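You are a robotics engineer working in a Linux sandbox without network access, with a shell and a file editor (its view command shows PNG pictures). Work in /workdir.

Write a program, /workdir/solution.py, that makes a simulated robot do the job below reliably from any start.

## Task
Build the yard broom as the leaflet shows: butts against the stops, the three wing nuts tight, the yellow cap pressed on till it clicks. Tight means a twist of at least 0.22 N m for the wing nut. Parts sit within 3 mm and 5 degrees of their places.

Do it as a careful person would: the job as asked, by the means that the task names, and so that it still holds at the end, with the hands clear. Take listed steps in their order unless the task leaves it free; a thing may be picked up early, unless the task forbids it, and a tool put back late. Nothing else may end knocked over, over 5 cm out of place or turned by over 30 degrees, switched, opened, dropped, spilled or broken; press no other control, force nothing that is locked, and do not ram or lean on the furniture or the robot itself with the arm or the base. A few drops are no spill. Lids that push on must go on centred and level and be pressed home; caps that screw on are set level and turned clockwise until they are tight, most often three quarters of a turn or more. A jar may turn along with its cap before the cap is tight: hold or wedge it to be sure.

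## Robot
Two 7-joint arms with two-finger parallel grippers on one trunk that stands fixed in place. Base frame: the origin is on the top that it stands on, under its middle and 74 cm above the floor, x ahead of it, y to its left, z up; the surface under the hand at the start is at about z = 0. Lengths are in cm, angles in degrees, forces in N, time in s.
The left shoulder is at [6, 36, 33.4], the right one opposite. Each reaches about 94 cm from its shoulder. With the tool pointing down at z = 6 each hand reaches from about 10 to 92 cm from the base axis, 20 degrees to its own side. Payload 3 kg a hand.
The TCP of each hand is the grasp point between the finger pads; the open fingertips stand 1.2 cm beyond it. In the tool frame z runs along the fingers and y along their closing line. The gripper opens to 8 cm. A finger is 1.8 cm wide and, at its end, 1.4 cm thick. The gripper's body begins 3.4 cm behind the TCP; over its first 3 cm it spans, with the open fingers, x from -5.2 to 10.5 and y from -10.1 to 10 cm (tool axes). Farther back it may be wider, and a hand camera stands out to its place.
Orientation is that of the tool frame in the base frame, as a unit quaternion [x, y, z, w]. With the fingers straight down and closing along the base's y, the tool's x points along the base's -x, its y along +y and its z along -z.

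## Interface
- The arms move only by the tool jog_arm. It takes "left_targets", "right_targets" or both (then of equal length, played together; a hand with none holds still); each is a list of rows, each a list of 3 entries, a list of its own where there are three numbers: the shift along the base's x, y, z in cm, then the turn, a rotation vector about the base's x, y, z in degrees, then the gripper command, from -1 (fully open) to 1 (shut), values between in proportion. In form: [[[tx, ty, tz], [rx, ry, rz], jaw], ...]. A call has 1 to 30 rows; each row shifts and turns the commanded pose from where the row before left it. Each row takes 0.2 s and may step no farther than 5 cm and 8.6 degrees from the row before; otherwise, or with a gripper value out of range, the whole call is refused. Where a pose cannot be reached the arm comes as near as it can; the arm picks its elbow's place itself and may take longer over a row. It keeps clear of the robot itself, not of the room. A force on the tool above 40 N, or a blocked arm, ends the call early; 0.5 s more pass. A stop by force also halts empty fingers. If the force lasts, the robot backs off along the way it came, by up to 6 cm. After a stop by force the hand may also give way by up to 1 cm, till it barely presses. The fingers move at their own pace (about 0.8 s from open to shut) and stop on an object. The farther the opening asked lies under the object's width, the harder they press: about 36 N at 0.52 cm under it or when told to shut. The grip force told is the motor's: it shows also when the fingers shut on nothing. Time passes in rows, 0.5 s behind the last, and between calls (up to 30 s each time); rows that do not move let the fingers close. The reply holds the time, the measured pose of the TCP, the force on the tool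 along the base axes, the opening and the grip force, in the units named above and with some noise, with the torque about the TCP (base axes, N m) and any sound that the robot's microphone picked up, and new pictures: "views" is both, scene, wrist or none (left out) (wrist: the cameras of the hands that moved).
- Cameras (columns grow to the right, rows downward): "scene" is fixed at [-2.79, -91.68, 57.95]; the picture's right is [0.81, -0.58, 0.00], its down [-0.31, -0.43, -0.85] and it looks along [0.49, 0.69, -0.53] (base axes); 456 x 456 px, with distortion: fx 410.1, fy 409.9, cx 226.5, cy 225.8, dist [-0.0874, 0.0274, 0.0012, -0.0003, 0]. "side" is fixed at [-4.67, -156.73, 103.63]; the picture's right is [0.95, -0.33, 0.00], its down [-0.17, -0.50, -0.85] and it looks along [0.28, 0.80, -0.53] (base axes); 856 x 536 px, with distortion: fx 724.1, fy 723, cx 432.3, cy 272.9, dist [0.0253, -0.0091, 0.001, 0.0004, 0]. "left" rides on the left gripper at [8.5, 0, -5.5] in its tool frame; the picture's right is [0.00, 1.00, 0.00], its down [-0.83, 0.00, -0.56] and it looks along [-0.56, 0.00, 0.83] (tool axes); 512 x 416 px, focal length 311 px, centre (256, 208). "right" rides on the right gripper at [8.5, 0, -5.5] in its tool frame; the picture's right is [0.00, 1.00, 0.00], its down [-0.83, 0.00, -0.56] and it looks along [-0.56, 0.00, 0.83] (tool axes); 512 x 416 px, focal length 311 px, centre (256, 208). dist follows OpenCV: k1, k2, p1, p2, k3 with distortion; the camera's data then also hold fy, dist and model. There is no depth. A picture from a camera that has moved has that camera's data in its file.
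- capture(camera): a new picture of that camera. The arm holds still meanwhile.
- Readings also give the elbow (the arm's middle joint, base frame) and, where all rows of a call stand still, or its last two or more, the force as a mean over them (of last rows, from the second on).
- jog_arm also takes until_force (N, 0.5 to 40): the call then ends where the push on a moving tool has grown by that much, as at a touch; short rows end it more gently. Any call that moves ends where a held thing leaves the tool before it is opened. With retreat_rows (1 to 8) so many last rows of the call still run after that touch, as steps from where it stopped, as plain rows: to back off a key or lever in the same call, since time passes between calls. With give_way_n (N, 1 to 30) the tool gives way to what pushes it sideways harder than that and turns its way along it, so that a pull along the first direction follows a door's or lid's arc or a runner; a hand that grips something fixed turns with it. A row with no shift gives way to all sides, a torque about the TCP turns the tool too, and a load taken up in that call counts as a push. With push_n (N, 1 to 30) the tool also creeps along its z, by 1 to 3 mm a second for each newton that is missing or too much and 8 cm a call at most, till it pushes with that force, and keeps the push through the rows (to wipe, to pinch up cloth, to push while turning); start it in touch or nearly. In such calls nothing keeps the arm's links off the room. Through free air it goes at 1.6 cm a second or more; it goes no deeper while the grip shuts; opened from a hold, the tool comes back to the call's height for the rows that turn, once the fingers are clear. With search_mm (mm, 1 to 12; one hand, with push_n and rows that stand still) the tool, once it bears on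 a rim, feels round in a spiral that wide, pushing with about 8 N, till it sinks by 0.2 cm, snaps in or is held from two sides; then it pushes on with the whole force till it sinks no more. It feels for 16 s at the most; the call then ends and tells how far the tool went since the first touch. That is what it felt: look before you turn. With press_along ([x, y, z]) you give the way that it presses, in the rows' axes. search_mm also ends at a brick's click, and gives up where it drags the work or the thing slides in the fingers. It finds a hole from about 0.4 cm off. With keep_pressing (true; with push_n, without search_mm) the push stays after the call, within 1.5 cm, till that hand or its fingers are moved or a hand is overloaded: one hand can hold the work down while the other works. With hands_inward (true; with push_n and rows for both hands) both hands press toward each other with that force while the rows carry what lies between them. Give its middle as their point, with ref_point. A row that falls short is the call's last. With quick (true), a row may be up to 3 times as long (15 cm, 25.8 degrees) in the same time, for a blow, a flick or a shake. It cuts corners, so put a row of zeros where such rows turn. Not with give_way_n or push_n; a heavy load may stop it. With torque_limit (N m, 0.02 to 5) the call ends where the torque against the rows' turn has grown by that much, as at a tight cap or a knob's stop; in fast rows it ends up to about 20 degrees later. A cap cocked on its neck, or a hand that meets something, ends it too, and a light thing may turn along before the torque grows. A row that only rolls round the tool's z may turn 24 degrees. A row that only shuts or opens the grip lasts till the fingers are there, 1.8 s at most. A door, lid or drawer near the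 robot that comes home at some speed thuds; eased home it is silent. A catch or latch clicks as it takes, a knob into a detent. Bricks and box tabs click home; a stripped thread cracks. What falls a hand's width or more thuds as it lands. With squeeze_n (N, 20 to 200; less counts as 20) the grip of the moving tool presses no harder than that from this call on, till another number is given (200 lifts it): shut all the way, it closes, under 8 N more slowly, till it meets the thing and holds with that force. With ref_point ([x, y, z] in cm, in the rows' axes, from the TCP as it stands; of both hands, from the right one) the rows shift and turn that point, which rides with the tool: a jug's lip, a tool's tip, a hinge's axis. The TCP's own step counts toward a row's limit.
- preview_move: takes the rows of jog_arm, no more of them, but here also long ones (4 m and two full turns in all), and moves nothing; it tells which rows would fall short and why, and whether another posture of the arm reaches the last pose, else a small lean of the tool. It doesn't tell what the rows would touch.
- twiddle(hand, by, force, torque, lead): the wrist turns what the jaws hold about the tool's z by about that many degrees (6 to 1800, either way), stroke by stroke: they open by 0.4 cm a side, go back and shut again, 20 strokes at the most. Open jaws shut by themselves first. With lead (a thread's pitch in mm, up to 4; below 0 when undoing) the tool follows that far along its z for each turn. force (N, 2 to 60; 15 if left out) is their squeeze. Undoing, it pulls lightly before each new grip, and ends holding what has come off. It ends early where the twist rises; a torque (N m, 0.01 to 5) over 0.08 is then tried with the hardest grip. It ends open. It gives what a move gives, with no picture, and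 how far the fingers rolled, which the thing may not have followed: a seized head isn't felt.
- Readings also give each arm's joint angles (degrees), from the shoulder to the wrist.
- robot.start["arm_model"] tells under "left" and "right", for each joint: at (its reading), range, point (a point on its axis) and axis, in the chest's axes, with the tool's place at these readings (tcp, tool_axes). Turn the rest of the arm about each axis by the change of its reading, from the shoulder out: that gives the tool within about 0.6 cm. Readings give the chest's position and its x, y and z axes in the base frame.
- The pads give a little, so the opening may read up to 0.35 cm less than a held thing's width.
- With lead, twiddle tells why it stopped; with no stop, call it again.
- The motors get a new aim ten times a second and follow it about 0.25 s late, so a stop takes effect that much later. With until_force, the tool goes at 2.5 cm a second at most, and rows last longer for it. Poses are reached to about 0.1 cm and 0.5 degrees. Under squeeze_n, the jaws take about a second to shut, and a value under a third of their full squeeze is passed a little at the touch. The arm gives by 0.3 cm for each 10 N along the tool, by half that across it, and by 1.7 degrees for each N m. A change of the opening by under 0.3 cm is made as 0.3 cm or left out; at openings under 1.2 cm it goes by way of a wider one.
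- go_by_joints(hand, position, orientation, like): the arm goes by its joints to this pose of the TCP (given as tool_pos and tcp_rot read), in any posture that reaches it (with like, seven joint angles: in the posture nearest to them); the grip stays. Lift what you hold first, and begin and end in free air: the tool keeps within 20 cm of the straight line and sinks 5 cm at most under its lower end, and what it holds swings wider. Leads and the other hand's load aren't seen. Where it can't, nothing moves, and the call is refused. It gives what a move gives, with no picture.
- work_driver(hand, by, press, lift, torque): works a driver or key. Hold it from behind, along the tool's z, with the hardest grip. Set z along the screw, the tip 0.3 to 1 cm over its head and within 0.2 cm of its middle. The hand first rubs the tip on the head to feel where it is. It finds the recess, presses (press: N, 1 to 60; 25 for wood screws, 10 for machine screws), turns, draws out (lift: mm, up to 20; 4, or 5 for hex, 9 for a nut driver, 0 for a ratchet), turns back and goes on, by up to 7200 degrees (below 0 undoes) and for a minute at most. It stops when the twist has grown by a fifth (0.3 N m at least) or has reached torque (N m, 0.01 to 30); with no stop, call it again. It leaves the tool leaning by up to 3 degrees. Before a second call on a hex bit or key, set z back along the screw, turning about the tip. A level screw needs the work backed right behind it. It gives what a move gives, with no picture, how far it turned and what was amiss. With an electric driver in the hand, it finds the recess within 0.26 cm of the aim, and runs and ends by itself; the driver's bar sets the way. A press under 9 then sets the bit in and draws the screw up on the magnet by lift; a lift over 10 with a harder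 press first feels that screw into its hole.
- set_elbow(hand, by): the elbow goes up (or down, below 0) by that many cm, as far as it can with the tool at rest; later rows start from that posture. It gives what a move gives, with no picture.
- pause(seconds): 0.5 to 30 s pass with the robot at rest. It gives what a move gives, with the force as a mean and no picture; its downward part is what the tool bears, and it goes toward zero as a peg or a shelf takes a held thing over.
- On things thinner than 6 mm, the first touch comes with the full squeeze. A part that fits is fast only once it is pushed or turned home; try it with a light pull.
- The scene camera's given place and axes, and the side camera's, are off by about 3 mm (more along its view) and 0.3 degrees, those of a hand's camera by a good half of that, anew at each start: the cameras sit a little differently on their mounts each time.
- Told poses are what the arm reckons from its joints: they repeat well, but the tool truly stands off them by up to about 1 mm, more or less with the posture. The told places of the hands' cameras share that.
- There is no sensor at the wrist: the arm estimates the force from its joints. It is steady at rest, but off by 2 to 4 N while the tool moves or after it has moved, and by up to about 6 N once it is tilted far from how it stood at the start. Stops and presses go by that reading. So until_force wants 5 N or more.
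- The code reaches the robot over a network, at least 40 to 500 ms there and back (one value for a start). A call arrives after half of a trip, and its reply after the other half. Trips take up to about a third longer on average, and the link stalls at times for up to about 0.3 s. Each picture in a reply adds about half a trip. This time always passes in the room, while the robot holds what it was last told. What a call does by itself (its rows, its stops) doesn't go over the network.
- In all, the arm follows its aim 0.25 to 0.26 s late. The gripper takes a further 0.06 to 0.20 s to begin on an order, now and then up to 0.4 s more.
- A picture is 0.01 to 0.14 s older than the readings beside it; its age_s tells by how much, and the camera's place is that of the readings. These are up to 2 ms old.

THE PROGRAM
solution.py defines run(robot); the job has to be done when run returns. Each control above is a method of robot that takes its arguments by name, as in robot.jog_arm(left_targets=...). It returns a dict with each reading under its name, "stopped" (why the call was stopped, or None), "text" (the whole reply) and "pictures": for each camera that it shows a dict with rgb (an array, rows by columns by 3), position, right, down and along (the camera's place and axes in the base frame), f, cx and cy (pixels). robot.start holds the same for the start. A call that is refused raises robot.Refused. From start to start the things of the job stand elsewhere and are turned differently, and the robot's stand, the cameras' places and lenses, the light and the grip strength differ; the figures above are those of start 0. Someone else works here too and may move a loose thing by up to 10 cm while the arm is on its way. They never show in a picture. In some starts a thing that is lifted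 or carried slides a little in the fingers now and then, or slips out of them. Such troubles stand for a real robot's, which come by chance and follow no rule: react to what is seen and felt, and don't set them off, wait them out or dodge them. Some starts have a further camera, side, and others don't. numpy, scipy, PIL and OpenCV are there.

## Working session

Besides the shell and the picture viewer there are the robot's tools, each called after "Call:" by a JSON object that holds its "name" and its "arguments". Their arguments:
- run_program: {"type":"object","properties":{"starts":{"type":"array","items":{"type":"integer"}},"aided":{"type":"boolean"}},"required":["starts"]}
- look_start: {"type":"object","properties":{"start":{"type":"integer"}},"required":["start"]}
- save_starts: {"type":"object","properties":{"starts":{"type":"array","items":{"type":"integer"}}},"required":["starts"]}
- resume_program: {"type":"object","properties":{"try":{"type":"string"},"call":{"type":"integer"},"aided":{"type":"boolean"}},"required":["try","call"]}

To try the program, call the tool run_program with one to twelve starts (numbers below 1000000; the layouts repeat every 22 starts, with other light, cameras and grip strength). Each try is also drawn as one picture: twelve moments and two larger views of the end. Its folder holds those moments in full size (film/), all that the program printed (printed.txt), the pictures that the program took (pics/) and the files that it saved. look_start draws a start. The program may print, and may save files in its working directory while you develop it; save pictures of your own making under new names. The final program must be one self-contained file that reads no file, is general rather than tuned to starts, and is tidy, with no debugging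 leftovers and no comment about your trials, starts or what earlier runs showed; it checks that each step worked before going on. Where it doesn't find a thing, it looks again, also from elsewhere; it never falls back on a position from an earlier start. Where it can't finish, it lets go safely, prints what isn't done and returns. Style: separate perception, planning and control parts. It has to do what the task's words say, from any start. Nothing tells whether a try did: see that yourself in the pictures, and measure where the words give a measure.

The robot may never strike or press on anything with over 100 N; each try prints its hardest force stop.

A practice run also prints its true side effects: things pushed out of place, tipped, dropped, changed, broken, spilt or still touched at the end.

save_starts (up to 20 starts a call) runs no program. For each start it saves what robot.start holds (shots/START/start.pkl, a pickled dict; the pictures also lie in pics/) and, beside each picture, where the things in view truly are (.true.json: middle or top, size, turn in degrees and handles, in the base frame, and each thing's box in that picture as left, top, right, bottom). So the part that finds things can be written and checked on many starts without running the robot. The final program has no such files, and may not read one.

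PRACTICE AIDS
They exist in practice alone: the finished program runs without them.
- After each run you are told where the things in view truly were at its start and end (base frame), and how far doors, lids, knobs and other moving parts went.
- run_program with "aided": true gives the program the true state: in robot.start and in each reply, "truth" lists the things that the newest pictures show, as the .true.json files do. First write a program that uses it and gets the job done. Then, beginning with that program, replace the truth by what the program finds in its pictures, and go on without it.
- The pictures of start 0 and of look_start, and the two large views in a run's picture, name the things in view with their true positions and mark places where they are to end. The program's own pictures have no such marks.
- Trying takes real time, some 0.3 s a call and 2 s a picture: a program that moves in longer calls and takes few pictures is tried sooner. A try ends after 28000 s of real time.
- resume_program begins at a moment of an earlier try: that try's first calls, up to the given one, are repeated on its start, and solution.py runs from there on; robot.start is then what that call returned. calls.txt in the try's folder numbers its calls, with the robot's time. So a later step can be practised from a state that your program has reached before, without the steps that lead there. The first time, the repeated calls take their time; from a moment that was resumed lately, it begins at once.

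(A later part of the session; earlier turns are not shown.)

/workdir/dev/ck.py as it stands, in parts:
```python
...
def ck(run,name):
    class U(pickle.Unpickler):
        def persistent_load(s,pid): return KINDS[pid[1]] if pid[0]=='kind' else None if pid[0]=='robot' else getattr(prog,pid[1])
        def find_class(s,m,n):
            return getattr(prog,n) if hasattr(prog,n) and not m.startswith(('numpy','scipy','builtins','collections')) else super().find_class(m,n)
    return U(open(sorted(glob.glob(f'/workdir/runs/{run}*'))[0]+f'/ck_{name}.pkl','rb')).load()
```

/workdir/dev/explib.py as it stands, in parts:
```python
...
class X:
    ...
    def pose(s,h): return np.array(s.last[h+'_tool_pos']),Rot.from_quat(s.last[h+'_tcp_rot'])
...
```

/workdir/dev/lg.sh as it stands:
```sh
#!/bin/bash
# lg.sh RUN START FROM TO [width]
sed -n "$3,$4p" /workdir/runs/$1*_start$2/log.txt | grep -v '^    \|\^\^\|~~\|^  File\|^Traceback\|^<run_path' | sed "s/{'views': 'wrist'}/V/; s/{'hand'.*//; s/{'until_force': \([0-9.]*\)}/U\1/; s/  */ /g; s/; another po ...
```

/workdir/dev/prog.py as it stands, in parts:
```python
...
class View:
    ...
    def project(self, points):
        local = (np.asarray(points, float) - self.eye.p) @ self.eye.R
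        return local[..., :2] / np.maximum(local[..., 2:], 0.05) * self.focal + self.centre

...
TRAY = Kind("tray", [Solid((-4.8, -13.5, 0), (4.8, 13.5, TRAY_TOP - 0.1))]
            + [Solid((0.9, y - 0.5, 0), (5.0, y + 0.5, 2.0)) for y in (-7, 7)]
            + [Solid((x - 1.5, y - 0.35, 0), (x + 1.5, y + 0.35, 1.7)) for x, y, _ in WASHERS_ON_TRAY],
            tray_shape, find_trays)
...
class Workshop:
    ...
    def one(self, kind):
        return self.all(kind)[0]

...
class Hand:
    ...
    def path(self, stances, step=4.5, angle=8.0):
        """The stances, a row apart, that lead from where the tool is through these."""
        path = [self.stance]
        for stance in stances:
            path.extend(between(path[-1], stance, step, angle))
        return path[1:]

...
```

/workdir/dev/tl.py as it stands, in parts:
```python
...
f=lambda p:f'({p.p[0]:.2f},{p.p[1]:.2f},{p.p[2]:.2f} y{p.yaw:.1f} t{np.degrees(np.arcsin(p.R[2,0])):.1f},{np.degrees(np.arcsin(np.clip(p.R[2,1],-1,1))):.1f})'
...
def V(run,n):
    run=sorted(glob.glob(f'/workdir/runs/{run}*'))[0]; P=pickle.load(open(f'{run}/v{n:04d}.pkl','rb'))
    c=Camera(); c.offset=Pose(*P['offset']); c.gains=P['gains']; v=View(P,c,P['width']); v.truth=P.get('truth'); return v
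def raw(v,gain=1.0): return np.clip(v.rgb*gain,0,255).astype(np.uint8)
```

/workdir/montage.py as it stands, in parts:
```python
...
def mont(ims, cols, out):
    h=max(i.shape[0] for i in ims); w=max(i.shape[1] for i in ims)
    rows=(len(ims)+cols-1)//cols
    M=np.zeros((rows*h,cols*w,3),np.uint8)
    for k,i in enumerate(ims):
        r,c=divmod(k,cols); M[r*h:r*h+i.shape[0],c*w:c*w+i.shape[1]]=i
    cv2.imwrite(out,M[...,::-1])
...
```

```bash
cd /workdir && grep -n "^TROUBLE\|^NEXT\|^found\|^site\|^stock grip\|^ stock grip\|^gauged" runs/048_start100/log.txt | cut -c1-170 | head -50; grep -l "stock grip (6\.\|stock grip (5\.\|stock grip (7\." runs/04*/log.txt; cat dev/ck.py; cat tmp/why.py
```

```text
84: stock grip (5.82,-15.11,0.00 y0.0 t90.0,0.0)
129:site (35.00,8.00,0.00 y50.0 t0.0,0.0) -5.0 1.6
161:site (35.00,2.00,0.00 y-86.0 t0.0,0.0) -4.8 1.8
196:site (33.00,4.00,0.00 y66.0 t0.0,0.0) -4.4 4.0
199:NEXT shell right IN [ 33.46   5.76   1.92 -19.15  -0.     0.  ] [36.48  9.76  1.92 50.   -0.    0.  ] (35.00,8.00,0.00 y50.0 t0.0,0.0)
217:NEXT bundle right IN [ 36.56 -39.54   1.78 -89.65   1.    -0.01] [ 17.32   2.29   2.09 222.13  -0.     0.  ] (29.19,13.02,1.49 y-137.9 t0.0,0.0)
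244:NEXT handle left aside [ 27.47 -11.76   1.48   4.76  -0.     0.  ] [ 67.32  27.88   1.58 -70.24  -0.     0.  ] (61.91,42.94,1.28 y-70.2 t0.0,0.0)
258:TROUBLE the handle is not where it was
292:found handle (40.94,-7.01,-0.41 y-175.0 t3.4,0.0)
293:NEXT handle left aside [  18.09   -9.01    1.26 -175.01    3.42    0.03] [  65.13   19.08    1.58 -100.01   -0.      0.  ] (69.13,41.73,1.28 y-100.0 t0.0,0.0)
304:TROUBLE the handle is not where it was
341:found handle (7.61,-9.72,1.20 y4.1 t0.0,0.0)
342:NEXT handle left aside [23.57 -8.57  1.5   4.13 -0.    0.  ] [ 67.34  27.89   1.58 -70.87  -0.     0.  ] (62.10,43.01,1.28 y-70.9 t0.0,0.0)
368:NEXT bundle right IN [ 59.58 -34.31   1.77 -89.83   1.    -0.  ] [ 23.45  -3.74   2.1  229.24  -0.     0.  ] (33.90,8.38,1.50 y-130.8 t0.0,0.0)
402:NEXT bundle left IN [ 31.65 -37.13   1.74 -89.51   1.    -0.01] [  27.21   -3.59    2.1  -128.42   -0.      0.  ] (35.60,6.99,1.50 y-128.4 t0.0,0.0)
447:NEXT bundle right IN [ 50.82 -39.52   1.78 -89.99   1.    -0.  ] [ 27.76  -7.18   2.1  234.    -0.     0.  ] (37.17,5.77,1.50 y-126.0 t0.0,0.0)
483:NEXT bundle right aside [ 18.26 -56.39   1.59 -95.46 -17.    -0.01] [ 65.5  -42.05   1.67 -65.46 -18.     0.  ] (53.46,-15.67,1.48 y-65.5 t0.0,0.0)
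501:NEXT bundle right IN [ 60.08 -30.92   1.78 -65.62   1.     0.  ] [ 30.29  -8.91   2.1  236.34  -0.     0.  ] (39.16,4.41,1.50 y-123.7 t0.0,0.0)
527:TROUBLE the grip cannot be moved
552:TROUBLE the grip cannot be moved
577:TROUBLE the grip cannot be moved
602:TROUBLE the grip cannot be moved
694:found grip (5.75,-15.05,0.00 y0.0 t90.0,0.0)
695:TROUBLE the grip cannot be moved
720:TROUBLE the grip cannot be moved
745:TROUBLE the grip cannot be moved
770:TROUBLE the grip cannot be moved
795:TROUBLE the grip cannot be moved
820:TROUBLE the grip cannot be moved
runs/040_start34/log.txt
runs/042_start56/log.txt
runs/047_start78/log.txt
runs/048_start100/log.txt
"""Load a checkpoint offline."""
import sys; sys.path.insert(0,'/workdir/dev')
from tl import *
import prog
prog.log=lambda *a:None; prog.fp=f
KINDS={k.name:k for k in vars(prog).values() if isinstance(k,Kind)}
KINDS['spare']=Kind('spare',NUT.solids)
def ck(run,name):
    class U(pickle.Unpickler):
        def persistent_load(s,pid): return KINDS[pid[1]] if pid[0]=='kind' else None if pid[0]=='robot' else getattr(prog,pid[1])
        def find_class(s,m,n):
            return getattr(prog,n) if hasattr(prog,n) and not m.startswith(('numpy','scipy','builtins','collections')) else super().find_class(m,n)
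    return U(open(sorted(glob.glob(f'/workdir/runs/{run}*'))[0]+f'/ck_{name}.pkl','rb')).load()
import sys; sys.path.insert(0,'/workdir/dev')
from ck import *
from collections import Counter
def why(s,arm,tool,opening,o,peek=0.0):
    stance, hand = arm.stance(tool), gripper_balls(round(opening, 1))
    body, above = moved(tool, hand), [backed(stance, HOVER), backed(stance, HOVER, peek)]
    way = np.array([stance, raised(stance, LIFT), *above]); r=[]
    if lowest(body)<=-0.05: r.append('low')
    if arm.ease(way)<=0: r.append('ease%.1f'%arm.ease(way))
    r+=['hit:'+t.kind.name for t in o.near(body,0.1)][:2]
    if any(other is arm and np.all(np.abs(stance - failed) < (2, 2, 10, 12, 5, 5)) for other, failed in s.refused): r.append('refused')
    g=o.arm_gaps(arm,way)
    if g.any(): r.append('arm:'+o.things[int(np.argmin(g))].kind.name)
    if not arm.passes(way,s.barriers[arm],s.caution): r.append('barrier')
    r+=['up:'+t.kind.name for up in above for t in o.near(moved(stance_pose(up),hand),0.9)][:1]
    return ' '.join(r) or 'OK'
def report(run,kind,name='fail'):
    j=ck(run,name); s=j.shop; s.caution=DARING
    print('site',f(s.site),'planned',f(s.planned),'team',s.team()[0].side)
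    print('; '.join(t.kind.name+f(t.pose)+('LOST' if t.lost else '') for t in s.parts+s.fixtures[4:] if not t.seat))
    for t in s.loose(kind):
        o=s.obstacles(t); print(t.kind.name,f(t.pose),'pinned',o.pin(t.body))
        for a in s.arms: print('  ',a.side,dict(Counter(why(s,a,t.pose@g.tool,g.opening,o) for g in kind.grasps(t.pose))))
    return j
if __name__=='__main__':
    report(sys.argv[1],KINDS[sys.argv[2]])
```

```bash
cd /workdir && grep -n "^TROUBLE\|^NEXT grip\|^found\|^site\|stock grip\|^gauged\|^refit grip" runs/048_start114/log.txt | cut -c1-170 | head -50; echo; grep -n "^TROUBLE\|^NEXT washer\|^found\|^speck\|^refit washer" runs/048_start101/log.txt | cut -c1-200 | tail -62
```

```text
54: stock grip (48.60,-15.86,1.47 y91.4 t0.0,0.0)
99:site (41.00,16.00,0.00 y98.0 t0.0,0.0) -4.6 2.0
131:site (38.00,16.00,0.00 y86.0 t0.0,0.0) -4.3 2.3
162:site (37.00,20.00,0.00 y82.0 t0.0,0.0) -2.3 3.7
175:TROUBLE the bundle slipped out of the fingers
204:found bundle (26.01,5.61,2.70 y-87.3 t3.2,0.0)
209:gauged (26.01,5.61,2.70 y-87.3 t3.2,0.0) -> (25.64,5.55,0.77 y-87.4 t2.3,0.1) 0.83
210:found bundle (50.01,6.67,2.80 y-90.6 t1.8,0.0)
217:gauged (50.01,6.67,2.80 y-90.6 t1.8,0.0) -> (50.80,6.33,0.90 y-91.7 t7.0,0.1) 0.59
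268:TROUBLE the shell slipped out of the fingers
302:found shell (32.96,30.01,0.01 y-90.1 t0.0,0.0)
402:NEXT grip left DRAG [ 48.04 -10.26   4.38 -13.58 -20.     0.  ] [ 48.09 -12.26   4.38 -13.58 -20.     0.  ] (48.65,-17.86,1.47 y91.4 t0.0,0.0)
413:found grip (45.17,-44.97,1.47 y91.0 t0.0,0.0)
418:TROUBLE the bundle is not where it was
451:found bundle (30.31,6.73,0.90 y-90.6 t1.0,0.0)
459:TROUBLE the bundle is not where it was
493:found bundle (45.98,4.51,0.90 y-90.2 t1.0,0.0)
507:TROUBLE the bundle slipped out of the fingers
538:found bundle (46.92,5.49,0.90 y-88.6 t1.0,-0.0)
552:found bundle (45.65,6.34,0.90 y-89.2 t1.0,-0.0)
1165:TROUBLE the wing nut slipped out of the fingers
1197:found wing nut (64.27,51.19,0.70 y138.0 t-0.0,90.0)
1202:TROUBLE the wing nut does not lie as it did
1238:TROUBLE the fingers missed the wing nut
1270:found wing nut (64.05,51.84,0.70 y152.6 t-0.0,90.0)
1556:TROUBLE the grip cannot be moved
1582:TROUBLE the grip cannot be moved
1607:TROUBLE the grip cannot be moved
1632:TROUBLE the grip cannot be moved
1663:TROUBLE the grip cannot be moved
1688:TROUBLE the grip cannot be moved
1713:TROUBLE the grip cannot be moved
1738:TROUBLE the grip cannot be moved
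1763:TROUBLE the grip cannot be moved
1788:TROUBLE the grip cannot be moved

1135:speck [47.85 35.09  1.  ] [('(47.92,35.05,0.20 y0.0 t0.0,0.0)', np.float64(0.85))]
1136:found washer (47.92,35.05,0.20 y0.0 t0.0,0.0)
1137:NEXT washer left IN [  47.92   35.05    1.32 -180.     -0.      0.  ] [ 42.51  19.24   4.62 -89.75  -0.     0.  ] (42.51,19.24,3.50 y90.2 t0.0,0.0)
1142:refit washer (47.92,35.05,0.20 y0.0 t0.0,0.0) -> (47.88,35.05,0.20 y0.0 t0.0,0.0) 0.77 0.74
1147:TROUBLE the fingers met something over the washer
1184:speck [47.71 35.04  1.  ] [('(47.91,35.03,0.20 y0.0 t0.0,0.0)', np.float64(0.85))]
1185:found washer (47.91,35.03,0.20 y0.0 t0.0,0.0)
1186:NEXT washer left IN [47.91 35.03  1.32 -0.   -0.    0.  ] [  42.51   19.24    4.62 -119.75   -0.      0.  ] (42.51,19.24,3.50 y-119.8 t0.0,0.0)
1189:refit washer (47.91,35.03,0.20 y0.0 t0.0,0.0) -> (47.87,35.04,0.20 y0.0 t0.0,0.0) 0.78 0.68
1194:TROUBLE the fingers met something over the washer
1231:speck [48.06 34.9   1.  ] [('(47.93,35.06,0.20 y0.0 t0.0,0.0)', np.float64(0.85))]
1232:found washer (47.93,35.06,0.20 y0.0 t0.0,0.0)
1233:NEXT washer left IN [  47.93   35.06    1.32 -150.     -0.      0.  ] [ 42.51  19.24   4.62 -59.75  -0.     0.  ] (42.51,19.24,3.50 y90.2 t0.0,0.0)
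1237:refit washer (47.93,35.06,0.20 y0.0 t0.0,0.0) -> (47.88,35.02,0.20 y0.0 t0.0,0.0) 0.81 0.81
1241:TROUBLE the fingers met something over the washer
1278:speck [47.93 35.26  1.  ] [('(47.91,35.03,0.20 y0.0 t0.0,0.0)', np.float64(0.94))]
1279:found washer (47.91,35.03,0.20 y0.0 t0.0,0.0)
1280:NEXT washer left IN [47.91 35.03  1.32 30.   -0.    0.  ] [ 42.51  19.24   4.62 -89.75  -0.     0.  ] (42.51,19.24,3.50 y-119.8 t0.0,0.0)
1283:refit washer (47.91,35.03,0.20 y0.0 t0.0,0.0) -> (47.91,35.05,0.20 y0.0 t0.0,0.0) 0.75 0.58
1288:TROUBLE the fingers met something over the washer
1331:speck [48.08 34.94  1.  ] [('(47.94,35.07,0.20 y0.0 t0.0,0.0)', np.float64(0.92))]
1332:found washer (47.94,35.07,0.20 y0.0 t0.0,0.0)
1333:NEXT washer left DRAG [47.94 35.07  1.4  90.   -0.    0.  ] [46.21 36.07  1.4  90.   -0.    0.  ] (46.21,36.07,0.20 y0.0 t0.0,0.0)
1347:speck [46.47 35.33  1.  ] [('(46.49,35.32,0.20 y0.0 t0.0,0.0)', np.float64(0.86))]
1348:found washer (46.49,35.32,0.20 y0.0 t0.0,0.0)
1349:NEXT washer left IN [ 46.49  35.32   1.32 -30.    -0.     0.  ] [42.51 19.24  4.62 60.25 -0.    0.  ] (42.51,19.24,3.50 y90.2 t0.0,0.0)
1352:refit washer (46.49,35.32,0.20 y0.0 t0.0,0.0) -> (46.49,35.27,0.20 y0.0 t0.0,0.0) 0.73 0.54
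1357:TROUBLE the fingers met something over the washer
1394:speck [46.35 35.47  1.  ] [('(46.39,35.28,0.20 y0.0 t0.0,0.0)', np.float64(0.91))]
1395:found washer (46.39,35.28,0.20 y0.0 t0.0,0.0)
1396:NEXT washer left DRAG [ 46.39  35.28   1.4  105.    -0.     0.  ] [ 46.39  37.28   1.4  105.    -0.     0.  ] (46.39,37.28,0.20 y0.0 t0.0,0.0)
1407:speck [46.45 35.68  1.  ] [('(46.41,35.34,0.20 y0.0 t0.0,0.0)', np.float64(0.97))]
1408:found washer (46.41,35.34,0.20 y0.0 t0.0,0.0)
1409:NEXT washer left DRAG [  46.41   35.34    1.4  -195.     -0.      0.  ] [  46.41   37.34    1.4  -195.     -0.      0.  ] (46.41,37.34,0.20 y0.0 t0.0,0.0)
1425:speck [46.48 37.12  1.  ] [('(46.49,37.01,0.20 y0.0 t0.0,0.0)', np.float64(0.91))]
1426:found washer (46.49,37.01,0.20 y0.0 t0.0,0.0)
1427:NEXT washer left IN [  46.49   37.01    1.32 -150.     -0.      0.  ] [ 42.51  19.24   4.62 -59.75  -0.     0.  ] (42.51,19.24,3.50 y90.2 t0.0,0.0)
1430:refit washer (46.49,37.01,0.20 y0.0 t0.0,0.0) -> (46.48,37.05,0.20 y0.0 t0.0,0.0) 0.85 0.68
1435:TROUBLE the fingers met something over the washer
1472:speck [46.41 37.07  1.  ] [('(46.54,37.05,0.20 y0.0 t0.0,0.0)', np.float64(0.95))]
1473:found washer (46.54,37.05,0.20 y0.0 t0.0,0.0)
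1474:NEXT washer left IN [46.54 37.05  1.32  0.   -0.    0.  ] [  42.51   19.24    4.62 -119.75   -0.      0.  ] (42.51,19.24,3.50 y-119.8 t0.0,0.0)
1477:refit washer (46.54,37.05,0.20 y0.0 t0.0,0.0) -> (46.51,37.03,0.20 y0.0 t0.0,0.0) 0.78 0.65
1481:TROUBLE the fingers met something over the washer
1518:speck [46.51 37.02  1.  ] [('(46.50,37.05,0.20 y0.0 t0.0,0.0)', np.float64(0.96))]
1519:found washer (46.50,37.05,0.20 y0.0 t0.0,0.0)
1520:NEXT washer left DRAG [  46.5    37.05    1.4  -165.     -0.      0.  ] [  46.5    39.05    1.4  -165.     -0.      0.  ] (46.50,39.05,0.20 y0.0 t0.0,0.0)
1533:speck [46.41 38.6   1.  ] [('(46.62,38.72,0.20 y0.0 t0.0,0.0)', np.float64(0.87))]
1534:found washer (46.62,38.72,0.20 y0.0 t0.0,0.0)
1535:NEXT washer left IN [ 46.62  38.72   1.32 -30.    -0.     0.  ] [42.51 19.24  4.62 60.25 -0.    0.  ] (42.51,19.24,3.50 y90.2 t0.0,0.0)
1538:refit washer (46.62,38.72,0.20 y0.0 t0.0,0.0) -> (46.62,38.71,0.20 y0.0 t0.0,0.0) 0.73 0.54
1544:TROUBLE the fingers met something over the washer
1582:speck [46.55 38.81  1.  ] [('(46.61,38.68,0.20 y0.0 t0.0,0.0)', np.float64(0.94))]
1583:found washer (46.61,38.68,0.20 y0.0 t0.0,0.0)
1584:NEXT washer left IN [  46.61   38.68    1.32 -180.     -0.      0.  ] [ 42.51  19.24   4.62 -89.75  -0.     0.  ] (42.51,19.24,3.50 y90.2 t0.0,0.0)
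1588:refit washer (46.61,38.68,0.20 y0.0 t0.0,0.0) -> (46.60,38.72,0.20 y0.0 t0.0,0.0) 0.83 0.8
1594:TROUBLE the fingers met something over the washer
1632:speck [46.65 38.9   1.  ] [('(46.62,38.67,0.20 y0.0 t0.0,0.0)', np.float64(0.94))]
1633:found washer (46.62,38.67,0.20 y0.0 t0.0,0.0)
1634:NEXT washer left IN [46.62 38.67  1.32 30.   -0.    0.  ] [ 42.51  19.24   4.62 -89.75  -0.     0.  ] (42.51,19.24,3.50 y-119.8 t0.0,0.0)
1637:refit washer (46.62,38.67,0.20 y0.0 t0.0,0.0) -> (46.62,38.73,0.20 y0.0 t0.0,0.0) 0.77 0.68
1641:TROUBLE the fingers met something over the washer
```

```bash
cd /workdir && bash dev/lg.sh 048 101 1060 1147 200 | grep -v "preview" | cut -c1-170 | tail -62; python3 tmp/why.py 048_start100 grip; python3 tmp/why.py 048_start114 grip
```

```text
 #668 1086.2 L1 [54.65 30.19 9. ] [-59.9 -0.4 0.4] F[-1.7 0.3 -1.8] Mz-0.07 w4.62 e2 
 #669 1087.7 L4 [54.54 30.14 16.09] [-60. -0.4 0.4] F[-1.4 -1.2 -0.7] Mz0.01 w4.62 e1 
 #670 1088.6 R1 [ 26.52 -60.59 42. ] [-50.1 -0.1 -0. ] F[ 0.6 1. -0.6] Mz-0.13 w7.99 e2 
 #671 1089.4 R1 [ 26.52 -60.59 42. ] [-50.1 -0.1 -0. ] F[ 0.6 0.9 -0.6] Mz-0.12 w7.99 e2 
NEXT washer right IN [47.87 13.64 4.72 60. -0. 0. ] [ 53.21 11.09 4.62 149.97 -0. 0. ] (53.21,11.09,3.50 y90.0 t0.0,0.0)
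 #673 1093.8 L16 [26.68 60.53 41.92] [50.2 0. -0.3] F[-1.3 -0.8 -1.8] Mz0.04 w4.62 e3 
 #675 1099.9 R21 [50.77 18.84 11.81] [59.9 0.1 -0.1] F[1.2 0.7 0.3] Mz-0.18 w3.43 e-12 
 #676 1102.4 go_by_joints R0 [50.76 18.86 11.85] [60. -0. 0.] F[ 0.3 0.1 -1. ] Mz-0.1 w3.43 e2 
 #677 1103.2 R1 [50.74 18.86 11.82] [60. 0. -0.2] F[ 0.3 0. -1. ] Mz-0.09 w3.43 e2 V 
refit washer (47.87,13.64,3.60 y0.0 t0.0,0.0) -> (47.97,13.78,3.60 y0.0 t0.0,0.0) 0.9 0.86
 #678 1104.6 R3 [48.05 13.79 7.82] [60. 0.1 -0.1] F[ 0.7 -0.9 -1.3] Mz0.04 w3.43 e3 
 #679 1106.3 R5 [47.93 13.64 7.62] [60. 0. -0.2] F[ 1.5 -1.5 -1.3] Mz-0.06 w3.43 e3 
 #680 1107.9 R5 [48.02 13.75 7.7 ] [60. -0.3 0.3] F[ 1.3 -1.3 -1.1] Mz0.02 w3.43 e2 
 #681 1110.6 R10 [47.98 13.77 4.53] [60. -0.3 0.2] F[-1.2 -1.1 0.8] Mz-0.27 w3.43 e3 U8.0 
 #682 1111.6 R1 [48.06 13.74 4.54] [59.8 -0.2 -0. ] F[ 0.3 -0.7 0.8] Mz-0.22 w2.04 e3 
width 2.04 expected 2.16
 #683 1113.1 R4 [47.95 13.76 11.3 ] [60. -0.3 0.2] F[ 0.5 -1. -1.7] Mz-0.15 w2.04 e3 
 #685 1116.8 R14 [47.87 14.28 10.89] [149.9 0.2 0.2] F[ 0.8 0.1 -1.6] Mz-0.15 w2.04 e-2 
 #686 1117.6 R1 [47.87 14.28 10.9 ] [149.9 0.2 0.2] F[ 0.8 0. -1.6] Mz-0.15 w2.04 e-2 V 
refit cover (42.60,15.01,2.80 y90.0 t0.0,0.0) -> (42.53,15.05,2.76 y90.2 t0.4,-0.1) 0.98 1.0
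stud [ 0.08 -0.04 0.04] 0.64 1.0
 #687 1119.1 R3 [53.24 11.05 6.93] [149.7 -0.1 -0.3] F[ 0.9 -0.3 -1.1] Mz-0.11 w2.04 e-2 
 #688 1120.0 R1 [53.21 11.07 6.95] [149.9 -0.1 -0.3] F[ 0.9 -0.3 -1.2] Mz-0.1 w2.04 e-2 V 
in hand washer [ 0.16 0. -0.02] [ 0.01 -1.78 -0. ] 0.94 1.0
 #689 1121.8 R5 [53.17 11.09 6.24] [149.7 0.1 0.5] F[ 0.8 -0.9 -0.9] Mz-0.05 w2.04 e-1 
 #690 1124.0 R12 [53.15 11.11 5.88] [149.9 0.1 0.5] F[ 0.8 -0.6 -0.3] Mz-0.01 w2.04 e-1 U7.0 stopped in row 8 (right hand): the force on the tool changed by as much as wa
 #691 1125.9 R6 [53.14 11.13 5.1 ] [149.9 0.1 0.5] F[ 0.9 -1.4 -1.1] Mz-0.12 w2.04 e-1 U7.0 
depth -0.8819296633802596
 #692 1127.0 R1 [53.15 11.13 5.1 ] [149.9 0.1 0.5] F[ 0.9 -1.3 -1.1] Mz-0.12 w3.37 e-1 
 #693 1128.4 R4 [53.16 11.11 12.06] [149.7 0.1 0.5] F[ 0. 0. -2.9] Mz-0.14 w3.37 e-1 
 #694 1129.3 R1 [53.21 11.11 12.11] [149.7 0.1 0.5] F[ 0.2 0. -2.7] Mz-0.12 w3.37 e-1 V 
ring [ 0.15 -0.14 0.07] 0.8888888888888888
== checkpoint p16 at call 694
cpu 163 wall 33
NEXT washer left DRAG [51.45 35.11 2.17 91.65 -0. 0. ] [47.46 35. 2.17 91.65 -0. 0. ] (47.43,35.02,0.55 y1.7 t15.1,-12.0)
 #696 1138.0 R26 [ 29.7 -52.42 40.03] [-26.8 -0. 0. ] F[ 1.5 -0.1 -0.5] Mz-0.11 w3.37 e-8 
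 #697 1139.5 R4 [ 26.59 -60.46 42.01] [-49.8 0. -0.4] F[-0.4 -0.9 -1.6] Mz-0.07 w3.37 e-9 
 #699 1143.3 L13 [51.5 35.22 9.14] [91.6 -0. 0. ] F[-1.2 -0.6 -1.2] Mz0.08 w0.0 e5 
 #700 1145.1 go_by_joints L0 [51.54 35.27 9.13] [91.6 -0.2 -0.2] F[-1.3 0.5 -0.9] Mz-0.03 w0.0 e-0 
 #701 1146.1 L2 [51.61 35.13 5.23] [91.6 0.2 0.2] F[-0.9 0.1 -1.8] Mz0.09 w0.0 e-0 
 #702 1147.8 L5 [51.51 35.16 5.2 ] [91.6 0.2 0.2] F[-1.5 -0.3 -1.2] Mz0.2 w0.0 e-0 
 #703 1152.7 L27 [51.52 35.17 2.31] [91.6 0.2 0.2] F[-0.9 -0.4 -0.4] Mz0.11 w0.0 e-0 U8.0 stopped in row 21 (left hand): the force on the tool changed by as much as was a
 #704 1154.2 L8 [51.53 35.17 2.3 ] [91.6 0.1 0.1] F[-1.4 -0.1 -1.3] Mz0.08 w0.0 e-0 U8.0 stopped in row 4 (left hand): the force on the tool changed by as much as was ask
 #705 1159.0 L21 [47.66 35.01 2.06] [91.6 0.2 -0.2] F[ 0.6 -0.2 3.8] Mz0.08 w0.0 e-0 {'push_n': 6} 
 #706 1160.6 L4 [47.46 34.99 8.8 ] [91.6 0.1 0.1] F[-0.4 -0.1 -0.6] Mz-0.08 w0.0 e-0 
 #708 1164.1 L10 [52.79 38.28 15.94] [ 31.7 -20.1 -0.2] F[-0.9 -0.8 -2.1] Mz0.07 w7.96 e0 
 #709 1165.0 L1 [52.78 38.27 15.94] [ 31.8 -20. -0.2] F[-0.9 -0.8 -2. ] Mz0.07 w7.96 e0 V 
 #711 1166.9 L4 [53.13 38.35 8.92] [ 31.8 -20. -0.2] F[-1.3 -0.3 -0.6] Mz0.11 w7.96 e0 
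 #712 1167.8 L1 [53.13 38.36 8.93] [ 31.8 -20. -0.2] F[-1.3 -0.3 -0.6] Mz0.11 w7.96 e0 V 
speck [47.85 35.09 1. ] [('(47.92,35.05,0.20 y0.0 t0.0,0.0)', np.float64(0.85))]
found washer (47.92,35.05,0.20 y0.0 t0.0,0.0)
NEXT washer left IN [ 47.92 35.05 1.32 -180. -0. 0. ] [ 42.51 19.24 4.62 -89.75 -0. 0. ] (42.51,19.24,3.50 y90.2 t0.0,0.0)
 #714 1174.5 L26 [42.88 35.35 8.43] [-164.5 -1.7 0.3] F[-1.7 0.6 -1. ] Mz0.1 w3.4 e2 
 #715 1176.2 go_by_joints L0 [42.91 35.38 8.42] [-164.3 -1.7 0.5] F[-0.5 -1.2 -0.9] Mz0.06 w3.4 e0 
 #716 1177.5 L3 [41.94 35.13 8.35] [179.7 0. -0.3] F[-1.4 0.4 -0.4] Mz-0.08 w3.4 e0 
 #717 1178.3 L1 [41.95 35.14 8.36] [179.8 0. -0.3] F[-1.4 0.5 -0.4] Mz-0.07 w3.4 e0 V 
refit washer (47.92,35.05,0.20 y0.0 t0.0,0.0) -> (47.88,35.05,0.20 y0.0 t0.0,0.0) 0.77 0.74
 #718 1179.9 L3 [48.04 35.08 4.31] [179.7 -0.1 0.2] F[-1.5 -0.7 -0.5] Mz0.06 w3.4 e0 
 #719 1181.6 L5 [47.99 35.13 4.29] [-179.7 -0.2 0.2] F[-1.6 -2. -1.6] Mz0.17 w3.4 e1 
 #720 1183.7 L10 [47.96 35.11 2.08] [-179.8 -0.2 0.2] F[-0.5 -0.1 0. ] Mz0.08 w3.4 e1 U8.0 stopped in row 7 (left hand): the force on the tool changed by as much as was a
 #721 1185.1 L8 [47.97 35.13 2.08] [-179.7 -0. -0.1] F[-1.9 0.1 -0.6] Mz0.02 w3.4 e1 U8.0 stopped in row 4 (left hand): the force on the tool changed by as much as was as
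TROUBLE the fingers met something over the washer
site (34.98,7.97,0.00 y50.4 t0.0,0.0) planned (35.00,8.00,0.00 y50.0 t0.0,0.0) team left
washer(50.04,6.11,1.90 y-0.1 t0.0,0.0); washer(50.05,11.11,1.90 y-0.1 t0.0,0.0); washer(50.06,16.11,1.90 y-0.1 t0.0,0.0); bundle(26.69,-24.85,0.90 y-90.4 t1.0,0.0); bundle(46.09,-23.58,0.90 y-89.8 t1.0,0.0); bundle(41.27,-20.60,0.90 y-89.4 t1.0,-0.0); clamp bar(55.72,4.55,2.27 y-0.1 t0.0,-0.2); handle(61.99,42.86,1.20 y-70.6 t0.0,0.0); cover(33.70,35.52,-0.00 y93.5 t0.0,0.0); grip(5.75,-15.05,0.00 y0.0 t90.0,0.0); cap(30.67,-19.25,0.00 y0.0 t90.0,0.0); wing nut(44.47,-4.47,0.70 y101.5 t-0.0,90.0); wing nut(49.05,-19.86,0.70 y165.3 t-0.0,90.0); wing nut(57.09,-13.18,0.70 y78.7 t-0.0,90.0); tray(52.73,4.60,-0.00 y-0.1 t0.0,0.0); leaflet(66.42,-15.69,0.00 y3.6 t58.0,0.0); wall(0.00,53.10,0.00 y90.0 t0.0,0.0); other work(-0.00,-62.04,-0.00 y0.0 t0.0,0.0)
grip (5.75,-15.05,0.00 y0.0 t90.0,0.0) pinned False
   left {'ease-5.6 hit:pole up:pole': 1, 'ease-5.7': 2, 'ease-7.6 hit:robot up:robot': 1, 'ease-8.4 hit:robot barrier up:robot': 1, 'ease-3.9 hit:robot barrier up:robot': 1, 'hit:robot barrier up:robot': 13, 'ease-0.3 hit:robot barrier up:robot': 1, 'ease-2.5 hit:robot up:robot': 1, 'ease-4.4': 1, 'ease-9.9': 2, 'ease-17.3': 1, 'ease-21.2 hit:pole up:pole': 1, 'ease-20.9 hit:pole up:pole': 1, 'ease-16.5 hit:pole up:pole': 1, 'ease-8.7 hit:pole barrier up:pole': 1, 'ease-16.7 hit:pole barrier up:pole': 1, 'ease-21.0 hit:pole barrier up:pole': 1, 'ease-21.1 hit:pole barrier up:pole': 1, 'ease-17.1 hit:pole up:pole': 1, 'ease-9.6 hit:pole up:pole': 1, 'ease-20.1': 1, 'ease-32.8': 1, 'ease-39.4 hit:pole up:pole': 1, 'ease-39.8 hit:pole up:pole': 1, 'ease-34.5 hit:pole barrier up:pole': 1, 'ease-22.3 hit:pole barrier up:pole': 1, 'ease-34.9 hit:pole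 barrier up:pole': 1, 'ease-39.9 hit:pole barrier up:pole': 1, 'ease-39.2 hit:pole barrier up:pole': 1, 'ease-32.4 hit:pole barrier up:pole': 1, 'ease-19.5 hit:pole up:pole': 1, 'ease-9.8 hit:pole up:pole': 1, 'ease-7.6': 1, 'ease-4.8 hit:robot barrier up:robot': 1, 'ease-1.9 hit:robot barrier up:robot': 1, 'ease-2.0 hit:robot barrier up:robot': 1, 'ease-5.0 hit:robot barrier up:robot': 1, 'ease-7.7': 1, 'ease-1.3 hit:pole up:pole': 1, 'ease-3.9 up:pole': 1, 'ease-6.6 up:robot': 1, 'ease-7.0 barrier up:robot': 1, 'ease-2.8 hit:robot barrier up:robot': 1, 'barrier up:robot': 1, 'up:robot': 2, 'ease-0.7': 1, 'ease-1.4': 1, 'ease-1.5': 1, 'ease-2.9 up:pole': 1, 'ease-4.9 hit:pole up:pole': 1, 'ease-4.5 hit:pole up:pole': 2, 'ease-1.7 hit:pole up:pole': 1, 'hit:pole up:pole': 3, 'ease-1.8 hit:pole up:pole': 1, 'ease-4.8 hit:pole up:pole': 1, 'ease-2.8 hit:pole up:pole': 1, 'ease-1.5 hit:pole up:pole': 1, 'up:pole': 7, 'ease-1.8 up:pole': 1, 'ease-5.4 up:pole': 1, 'ease-1.7': 1, 'OK': 11}
   right {'ease-7.0 hit:pole up:pole': 1, 'ease-9.2': 1, 'ease-19.8 hit:robot up:robot': 1, 'ease-32.4 hit:robot up:robot': 1, 'ease-45.1 hit:robot up:robot': 1, 'ease-49.2 hit:robot up:robot': 1, 'ease-40.5 hit:robot up:robot': 1, 'ease-48.9 hit:robot up:robot': 1, 'ease-46.0 hit:robot up:robot': 1, 'ease-33.7 hit:robot up:robot': 1, 'ease-21.0 hit:robot up:robot': 1, 'ease-10.1': 1, 'ease-4.0': 2, 'ease-2.3': 1, 'ease-0.6': 1, 'hit:pole up:pole': 13, 'hit:pole barrier up:pole': 3, 'ease-1.7 hit:pole barrier up:pole': 1, 'ease-5.3 hit:pole up:pole': 1, 'ease-8.7 hit:pole up:pole': 3, 'ease-8.4 hit:pole up:pole': 1, 'ease-6.1': 1, 'ease-1.9': 1, 'ease-1.7 hit:pole up:pole': 1, 'ease-3.8 hit:pole up:pole': 1, 'ease-5.9 hit:pole up:pole': 1, 'ease-10.5': 1, 'ease-23.9 hit:robot up:robot': 1, 'ease-40.8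 hit:robot up:robot': 1, 'ease-60.9 hit:robot up:robot': 1, 'ease-67.4 hit:robot up:robot': 1, 'ease-51.0 hit:robot up:robot': 1, 'ease-67.0 hit:robot up:robot': 1, 'ease-62.7 hit:robot up:robot': 1, 'ease-42.7 hit:robot up:robot': 1, 'ease-25.4 hit:robot up:robot': 1, 'ease-11.7': 1, 'ease-6.5 hit:pole up:pole': 1, 'ease-8.7 up:pole': 10, 'ease-11.2 up:robot': 1, 'ease-16.6 arm:other work up:robot': 1, 'ease-22.3 hit:robot up:robot': 1, 'ease-24.2 hit:robot up:robot': 1, 'ease-19.5 hit:robot up:robot': 1, 'ease-24.1 hit:robot up:robot': 1, 'ease-22.7 hit:robot up:robot': 1, 'ease-17.2 up:robot': 1, 'ease-11.5 up:robot': 1, 'ease-8.9': 1, 'ease-6.7': 1, 'ease-4.5': 1, 'ease-2.5 up:pole': 1, 'ease-0.9 hit:pole up:pole': 1, 'ease-1.2 hit:pole up:pole': 1, 'ease-4.7 hit:pole up:pole': 1, 'ease-8.0 hit:pole up:pole': 1, 'ease-6.7 hit:pole up:pole': 1, 'ease-8.7': 12, 'ease-8.7 up:robot': 1}
site (41.06,15.96,0.00 y97.8 t0.0,0.0) planned (41.00,16.00,0.00 y98.0 t0.0,0.0) team left
grip(45.17,-44.97,1.47 y91.0 t0.0,0.0); cap(23.01,12.35,1.40 y-126.6 t0.0,0.0); tray(51.72,35.45,-0.01 y-1.0 t0.0,0.0); leaflet(67.48,24.94,0.00 y-0.9 t58.0,0.0); wall(0.00,82.37,0.00 y90.0 t0.0,0.0); other work(-0.00,-32.11,-0.00 y0.0 t0.0,0.0)
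grip (45.17,-44.97,1.47 y91.0 t0.0,0.0) pinned True
   left {'ease-7.0 hit:other work arm:other work up:other work': 2, 'ease-10.2 hit:other work arm:other work up:other work': 2, 'ease-4.0 hit:other work arm:other work up:other work': 2}
   right {'hit:other work arm:other work up:other work': 6}
```

```bash
cd /workdir && cat tmp/m2.py; python3 tmp/m2.py 048_start101:712 048_start101:717 048_start101:709; ls runs/048_start101/v*.pkl | tail -3; ls runs/048_start114/v*.pkl | sed -n 24,44p | tr '\n' ' '; bash dev/lg.sh 048 114 398 418 170
```

```text
import sys; sys.path.insert(0,'/workdir/dev')
from tl import *
ims=[]
for a in sys.argv[1:]:
    r,n=a.split(':'); im=raw(V('047_start'+r if '_' not in r else r,int(n))).copy(); cv2.putText(im,a,(5,20),0,0.7,(255,255,0),2); ims.append(im)
mont(ims,min(len(ims),3 if len(ims)!=4 else 2))
runs/048_start101/v0944.pkl
runs/048_start101/v0948.pkl
runs/048_start101/v0951.pkl
runs/048_start114/v0180.pkl runs/048_start114/v0187.pkl runs/048_start114/v0190.pkl runs/048_start114/v0194.pkl runs/048_start114/v0198.pkl runs/048_start114/v0205.pkl runs/048_start114/v0218.pkl runs/048_start114/v0221.pkl runs/048_start114/v0230.pkl runs/048_start114/v0237.pkl runs/048_start114/v0248.pkl runs/048_start114/v0254.pkl runs/048_start114/v0258.pkl runs/048_start114/v0271.pkl runs/048_start114/v0287.pkl runs/048_start114/v0292.pkl runs/048_start114/v0296.pkl runs/048_start114/v0300.pkl runs/048_start114/v0308.pkl runs/048_start114/v0311.pkl runs/048_start114/v0315.pkl refit shell (41.16,16.29,0.00 y98.5 t0.0,0.0) -> (41.15,16.29,0.00 y98.5 t0.0,0.0) 0.92 0.91
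SEATS [0.33, 0.68, 0.34]
== checkpoint p5 at call 205
cpu 116 wall 16
NEXT grip left DRAG [ 48.04 -10.26 4.38 -13.58 -20. 0. ] [ 48.09 -12.26 4.38 -13.58 -20. 0. ] (48.65,-17.86,1.47 y91.4 t0.0,0.0)
 #207 383.7 L11 [ 50.16 -10.76 10.91] [-13.8 -20.3 -0.4] F[ 0. -1.8 0.9] Mz-0.09 w0.0 e-1 
 #208 384.9 L2 [ 48.89 -10.6 7.18] [-13.1 -19.8 0.3] F[-2.2 0.2 -0.3] Mz0.06 w0.0 e-1 
 #209 390.9 L27 [ 47.51 -10.35 3.43] [-13.1 -19.9 0.3] F[-2.3 -0.6 -1. ] Mz0.0 w0.0 e-1 U8.0 
 #210 395.7 L21 [ 47.49 -12.26 3.21] [-13.2 -19.9 0.1] F[-2.3 3.1 6.7] Mz-0.15 w0.0 e-1 {'push_n': 6} 
 #211 397.1 L4 [ 48.72 -12.52 9.66] [-13.1 -19.9 0.3] F[-1.1 -0.5 -0.9] Mz-0.04 w0.0 e-1 
 #213 401.9 L20 [26.29 60.29 42.01] [49.5 -0. 0. ] F[-1.5 -0.2 0.3] Mz0.02 w0.0 e20 
 #214 404.3 go_by_joints L0 [26.3 60.24 41.97] [49.5 -0.1 0. ] F[ 0. -1.8 1.5] Mz0.02 w0.0 e-3 
 #216 408.2 R14 [ 54.53 -13.26 27.97] [-10. -19.9 -0.3] F[-1. -0.2 2.7] Mz0.08 w7.98 e-9 
 #217 410.6 go_by_joints R0 [ 54.52 -13.23 28.01] [ -9.8 -19.8 -0.1] F[-0.7 0.6 -0.3] Mz-0.03 w7.98 e-1 
 #218 411.4 R1 [ 54.52 -13.27 27.95] [ -9.8 -19.7 -0.2] F[-1.1 0.6 0.2] Mz-0.03 w7.98 e-1 V 
found grip (45.17,-44.97,1.47 y91.0 t0.0,0.0)
NEXT bundle right aside [45.96 -1.09 1.63 89.72 -1. -0. ] [20.04 -3.75 2.08 89.72 -0. 0. ] (20.08,3.75,1.48 y-90.3 t0.0,0.0)
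 #220 418.4 R15 [46.09 -0.9 8.76] [89.7 -1.1 -0.1] F[1.1 1.5 3. ] Mz0.02 w3.15 e-5 
 #221 419.2 R1 [46.08 -0.9 8.76] [89.6 -1.1 -0.2] F[1.4 1.6 3.1] Mz0.0 w3.15 e-5 V 
refit bundle (46.00,6.40,0.90 y-90.3 t1.0,0.0) -> (46.01,4.44,0.95 y-90.7 t1.0,0.0) 0.45 0.5
TROUBLE the bundle is not where it was
```

View /workdir/tmp/m.png

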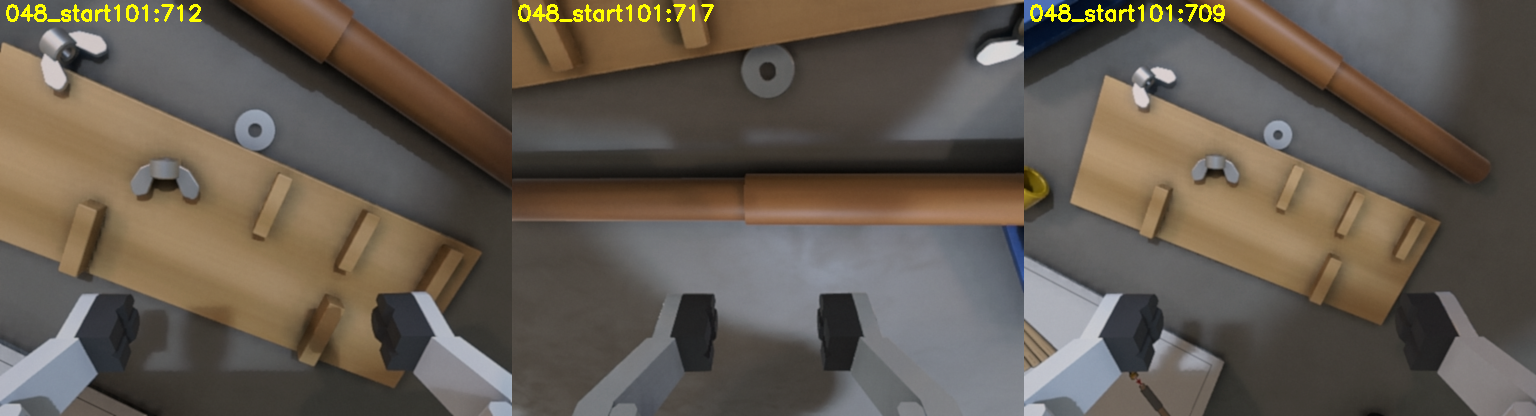

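```bash
cd /workdir && cat dev/tl.py | head -50; grep -n "stock tray\|stock clamp" runs/048_start101/log.txt; cat > tmp/a1.py <<'EOF'
import sys; sys.path.insert(0,'/workdir/dev')
from ck import *
j=ck('048_start101','fail'); s=j.shop; t=s.one(TRAY); print(f(t.pose))
ims=[]
for n in (712,944,948,951):
    v=V('048_start101',n); im=raw(v).copy()
    pts=v.project(t.pose(np.array([(-4.8,-13.5,.8),(4.8,-13.5,.8),(4.8,13.5,.8),(-4.8,13.5,.8)])))
    cv2.polylines(im,[np.int32(pts)],True,(0,255,0),1); ims.append(im)
mont(ims,2)
EOF
python3 tmp/a1.py
```

```text
import sys; sys.path.insert(0,'/workdir/dev')
from prog import *
import prog, pickle, glob, time
from vis import L, mont
np.set_printoptions(precision=3,suppress=True,linewidth=200)
def draw(view,items,sc=1,box=None,gain=1.0):
    im=np.clip(view.rgb*gain,0,255).astype(np.uint8)
    im[view.clear==0]//=2
    if sc!=1: im=cv2.resize(im,None,fx=sc,fy=sc,interpolation=cv2.INTER_CUBIC)
    for k,(shape,pose) in enumerate(items):
        pts=gather(shape(pose.inv()(view.eye.p)))[0]
        for u,v in view.project(pose(pts)):
            if abs(u)<3000 and abs(v)<3000:
                if sc>1: cv2.circle(im,(int((u+.5)*sc),int((v+.5)*sc)),1,[(255,0,0),(0,255,0),(255,0,255)][k%3],-1)
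                elif 0<=u<511 and 0<=v<415: im[int(v+.5),int(u+.5)]=[(255,0,0),(0,255,0),(255,0,255)][k%3]
    if box is not None:
        b=[max(int(x*sc),0) for x in box]; im=im[b[1]:b[3],b[0]:b[2]]
    return im
def around(view,p,r): 
    u,v=view.project(p); u=np.clip(u,r,512-r); v=np.clip(v,r,416-r); return (u-r,v-r,u+r,v+r)
def survey_views(run):
    Ps=[L(run,f'sv{k}') for k in range(8)]; cams={h:Camera() for h in('left','right')}
    for h in cams: calibrate(cams[h],[P for P in Ps if P['hand']==h],8.0)
    return [View(P,cams[P['hand']],8.0) for P in Ps]
RUNS=[f'005_start{s}' for s in (1,2,3,6,7,10,12,16)]
f=lambda p:f'({p.p[0]:.2f},{p.p[1]:.2f},{p.p[2]:.2f} y{p.yaw:.1f} t{np.degrees(np.arcsin(p.R[2,0])):.1f},{np.degrees(np.arcsin(np.clip(p.R[2,1],-1,1))):.1f})'
_c={}
def closeup(name,run='004_start0'):
    P=L(run,name); h=P['hand']
    if (run,h) not in _c:
        c=Camera(); calibrate(c,[pickle.load(open(f'/workdir/shots/{run.split("start")[1]}/start.pkl','rb'))['pictures'][h]],8.0); _c[run,h]=c
    return View(P,_c[run,h],P['width'])
def V(run,n):
    run=sorted(glob.glob(f'/workdir/runs/{run}*'))[0]; P=pickle.load(open(f'{run}/v{n:04d}.pkl','rb'))
    c=Camera(); c.offset=Pose(*P['offset']); c.gains=P['gains']; v=View(P,c,P['width']); v.truth=P.get('truth'); return v
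def raw(v,gain=1.0): return np.clip(v.rgb*gain,0,255).astype(np.uint8)
57: stock clamp bar (57.74,37.29,2.38 y9.0 t0.0,0.0)
69: stock tray (54.80,36.95,-0.01 y8.9 t0.0,0.0)
(54.80,36.95,-0.01 y8.9 t0.0,0.0)
```

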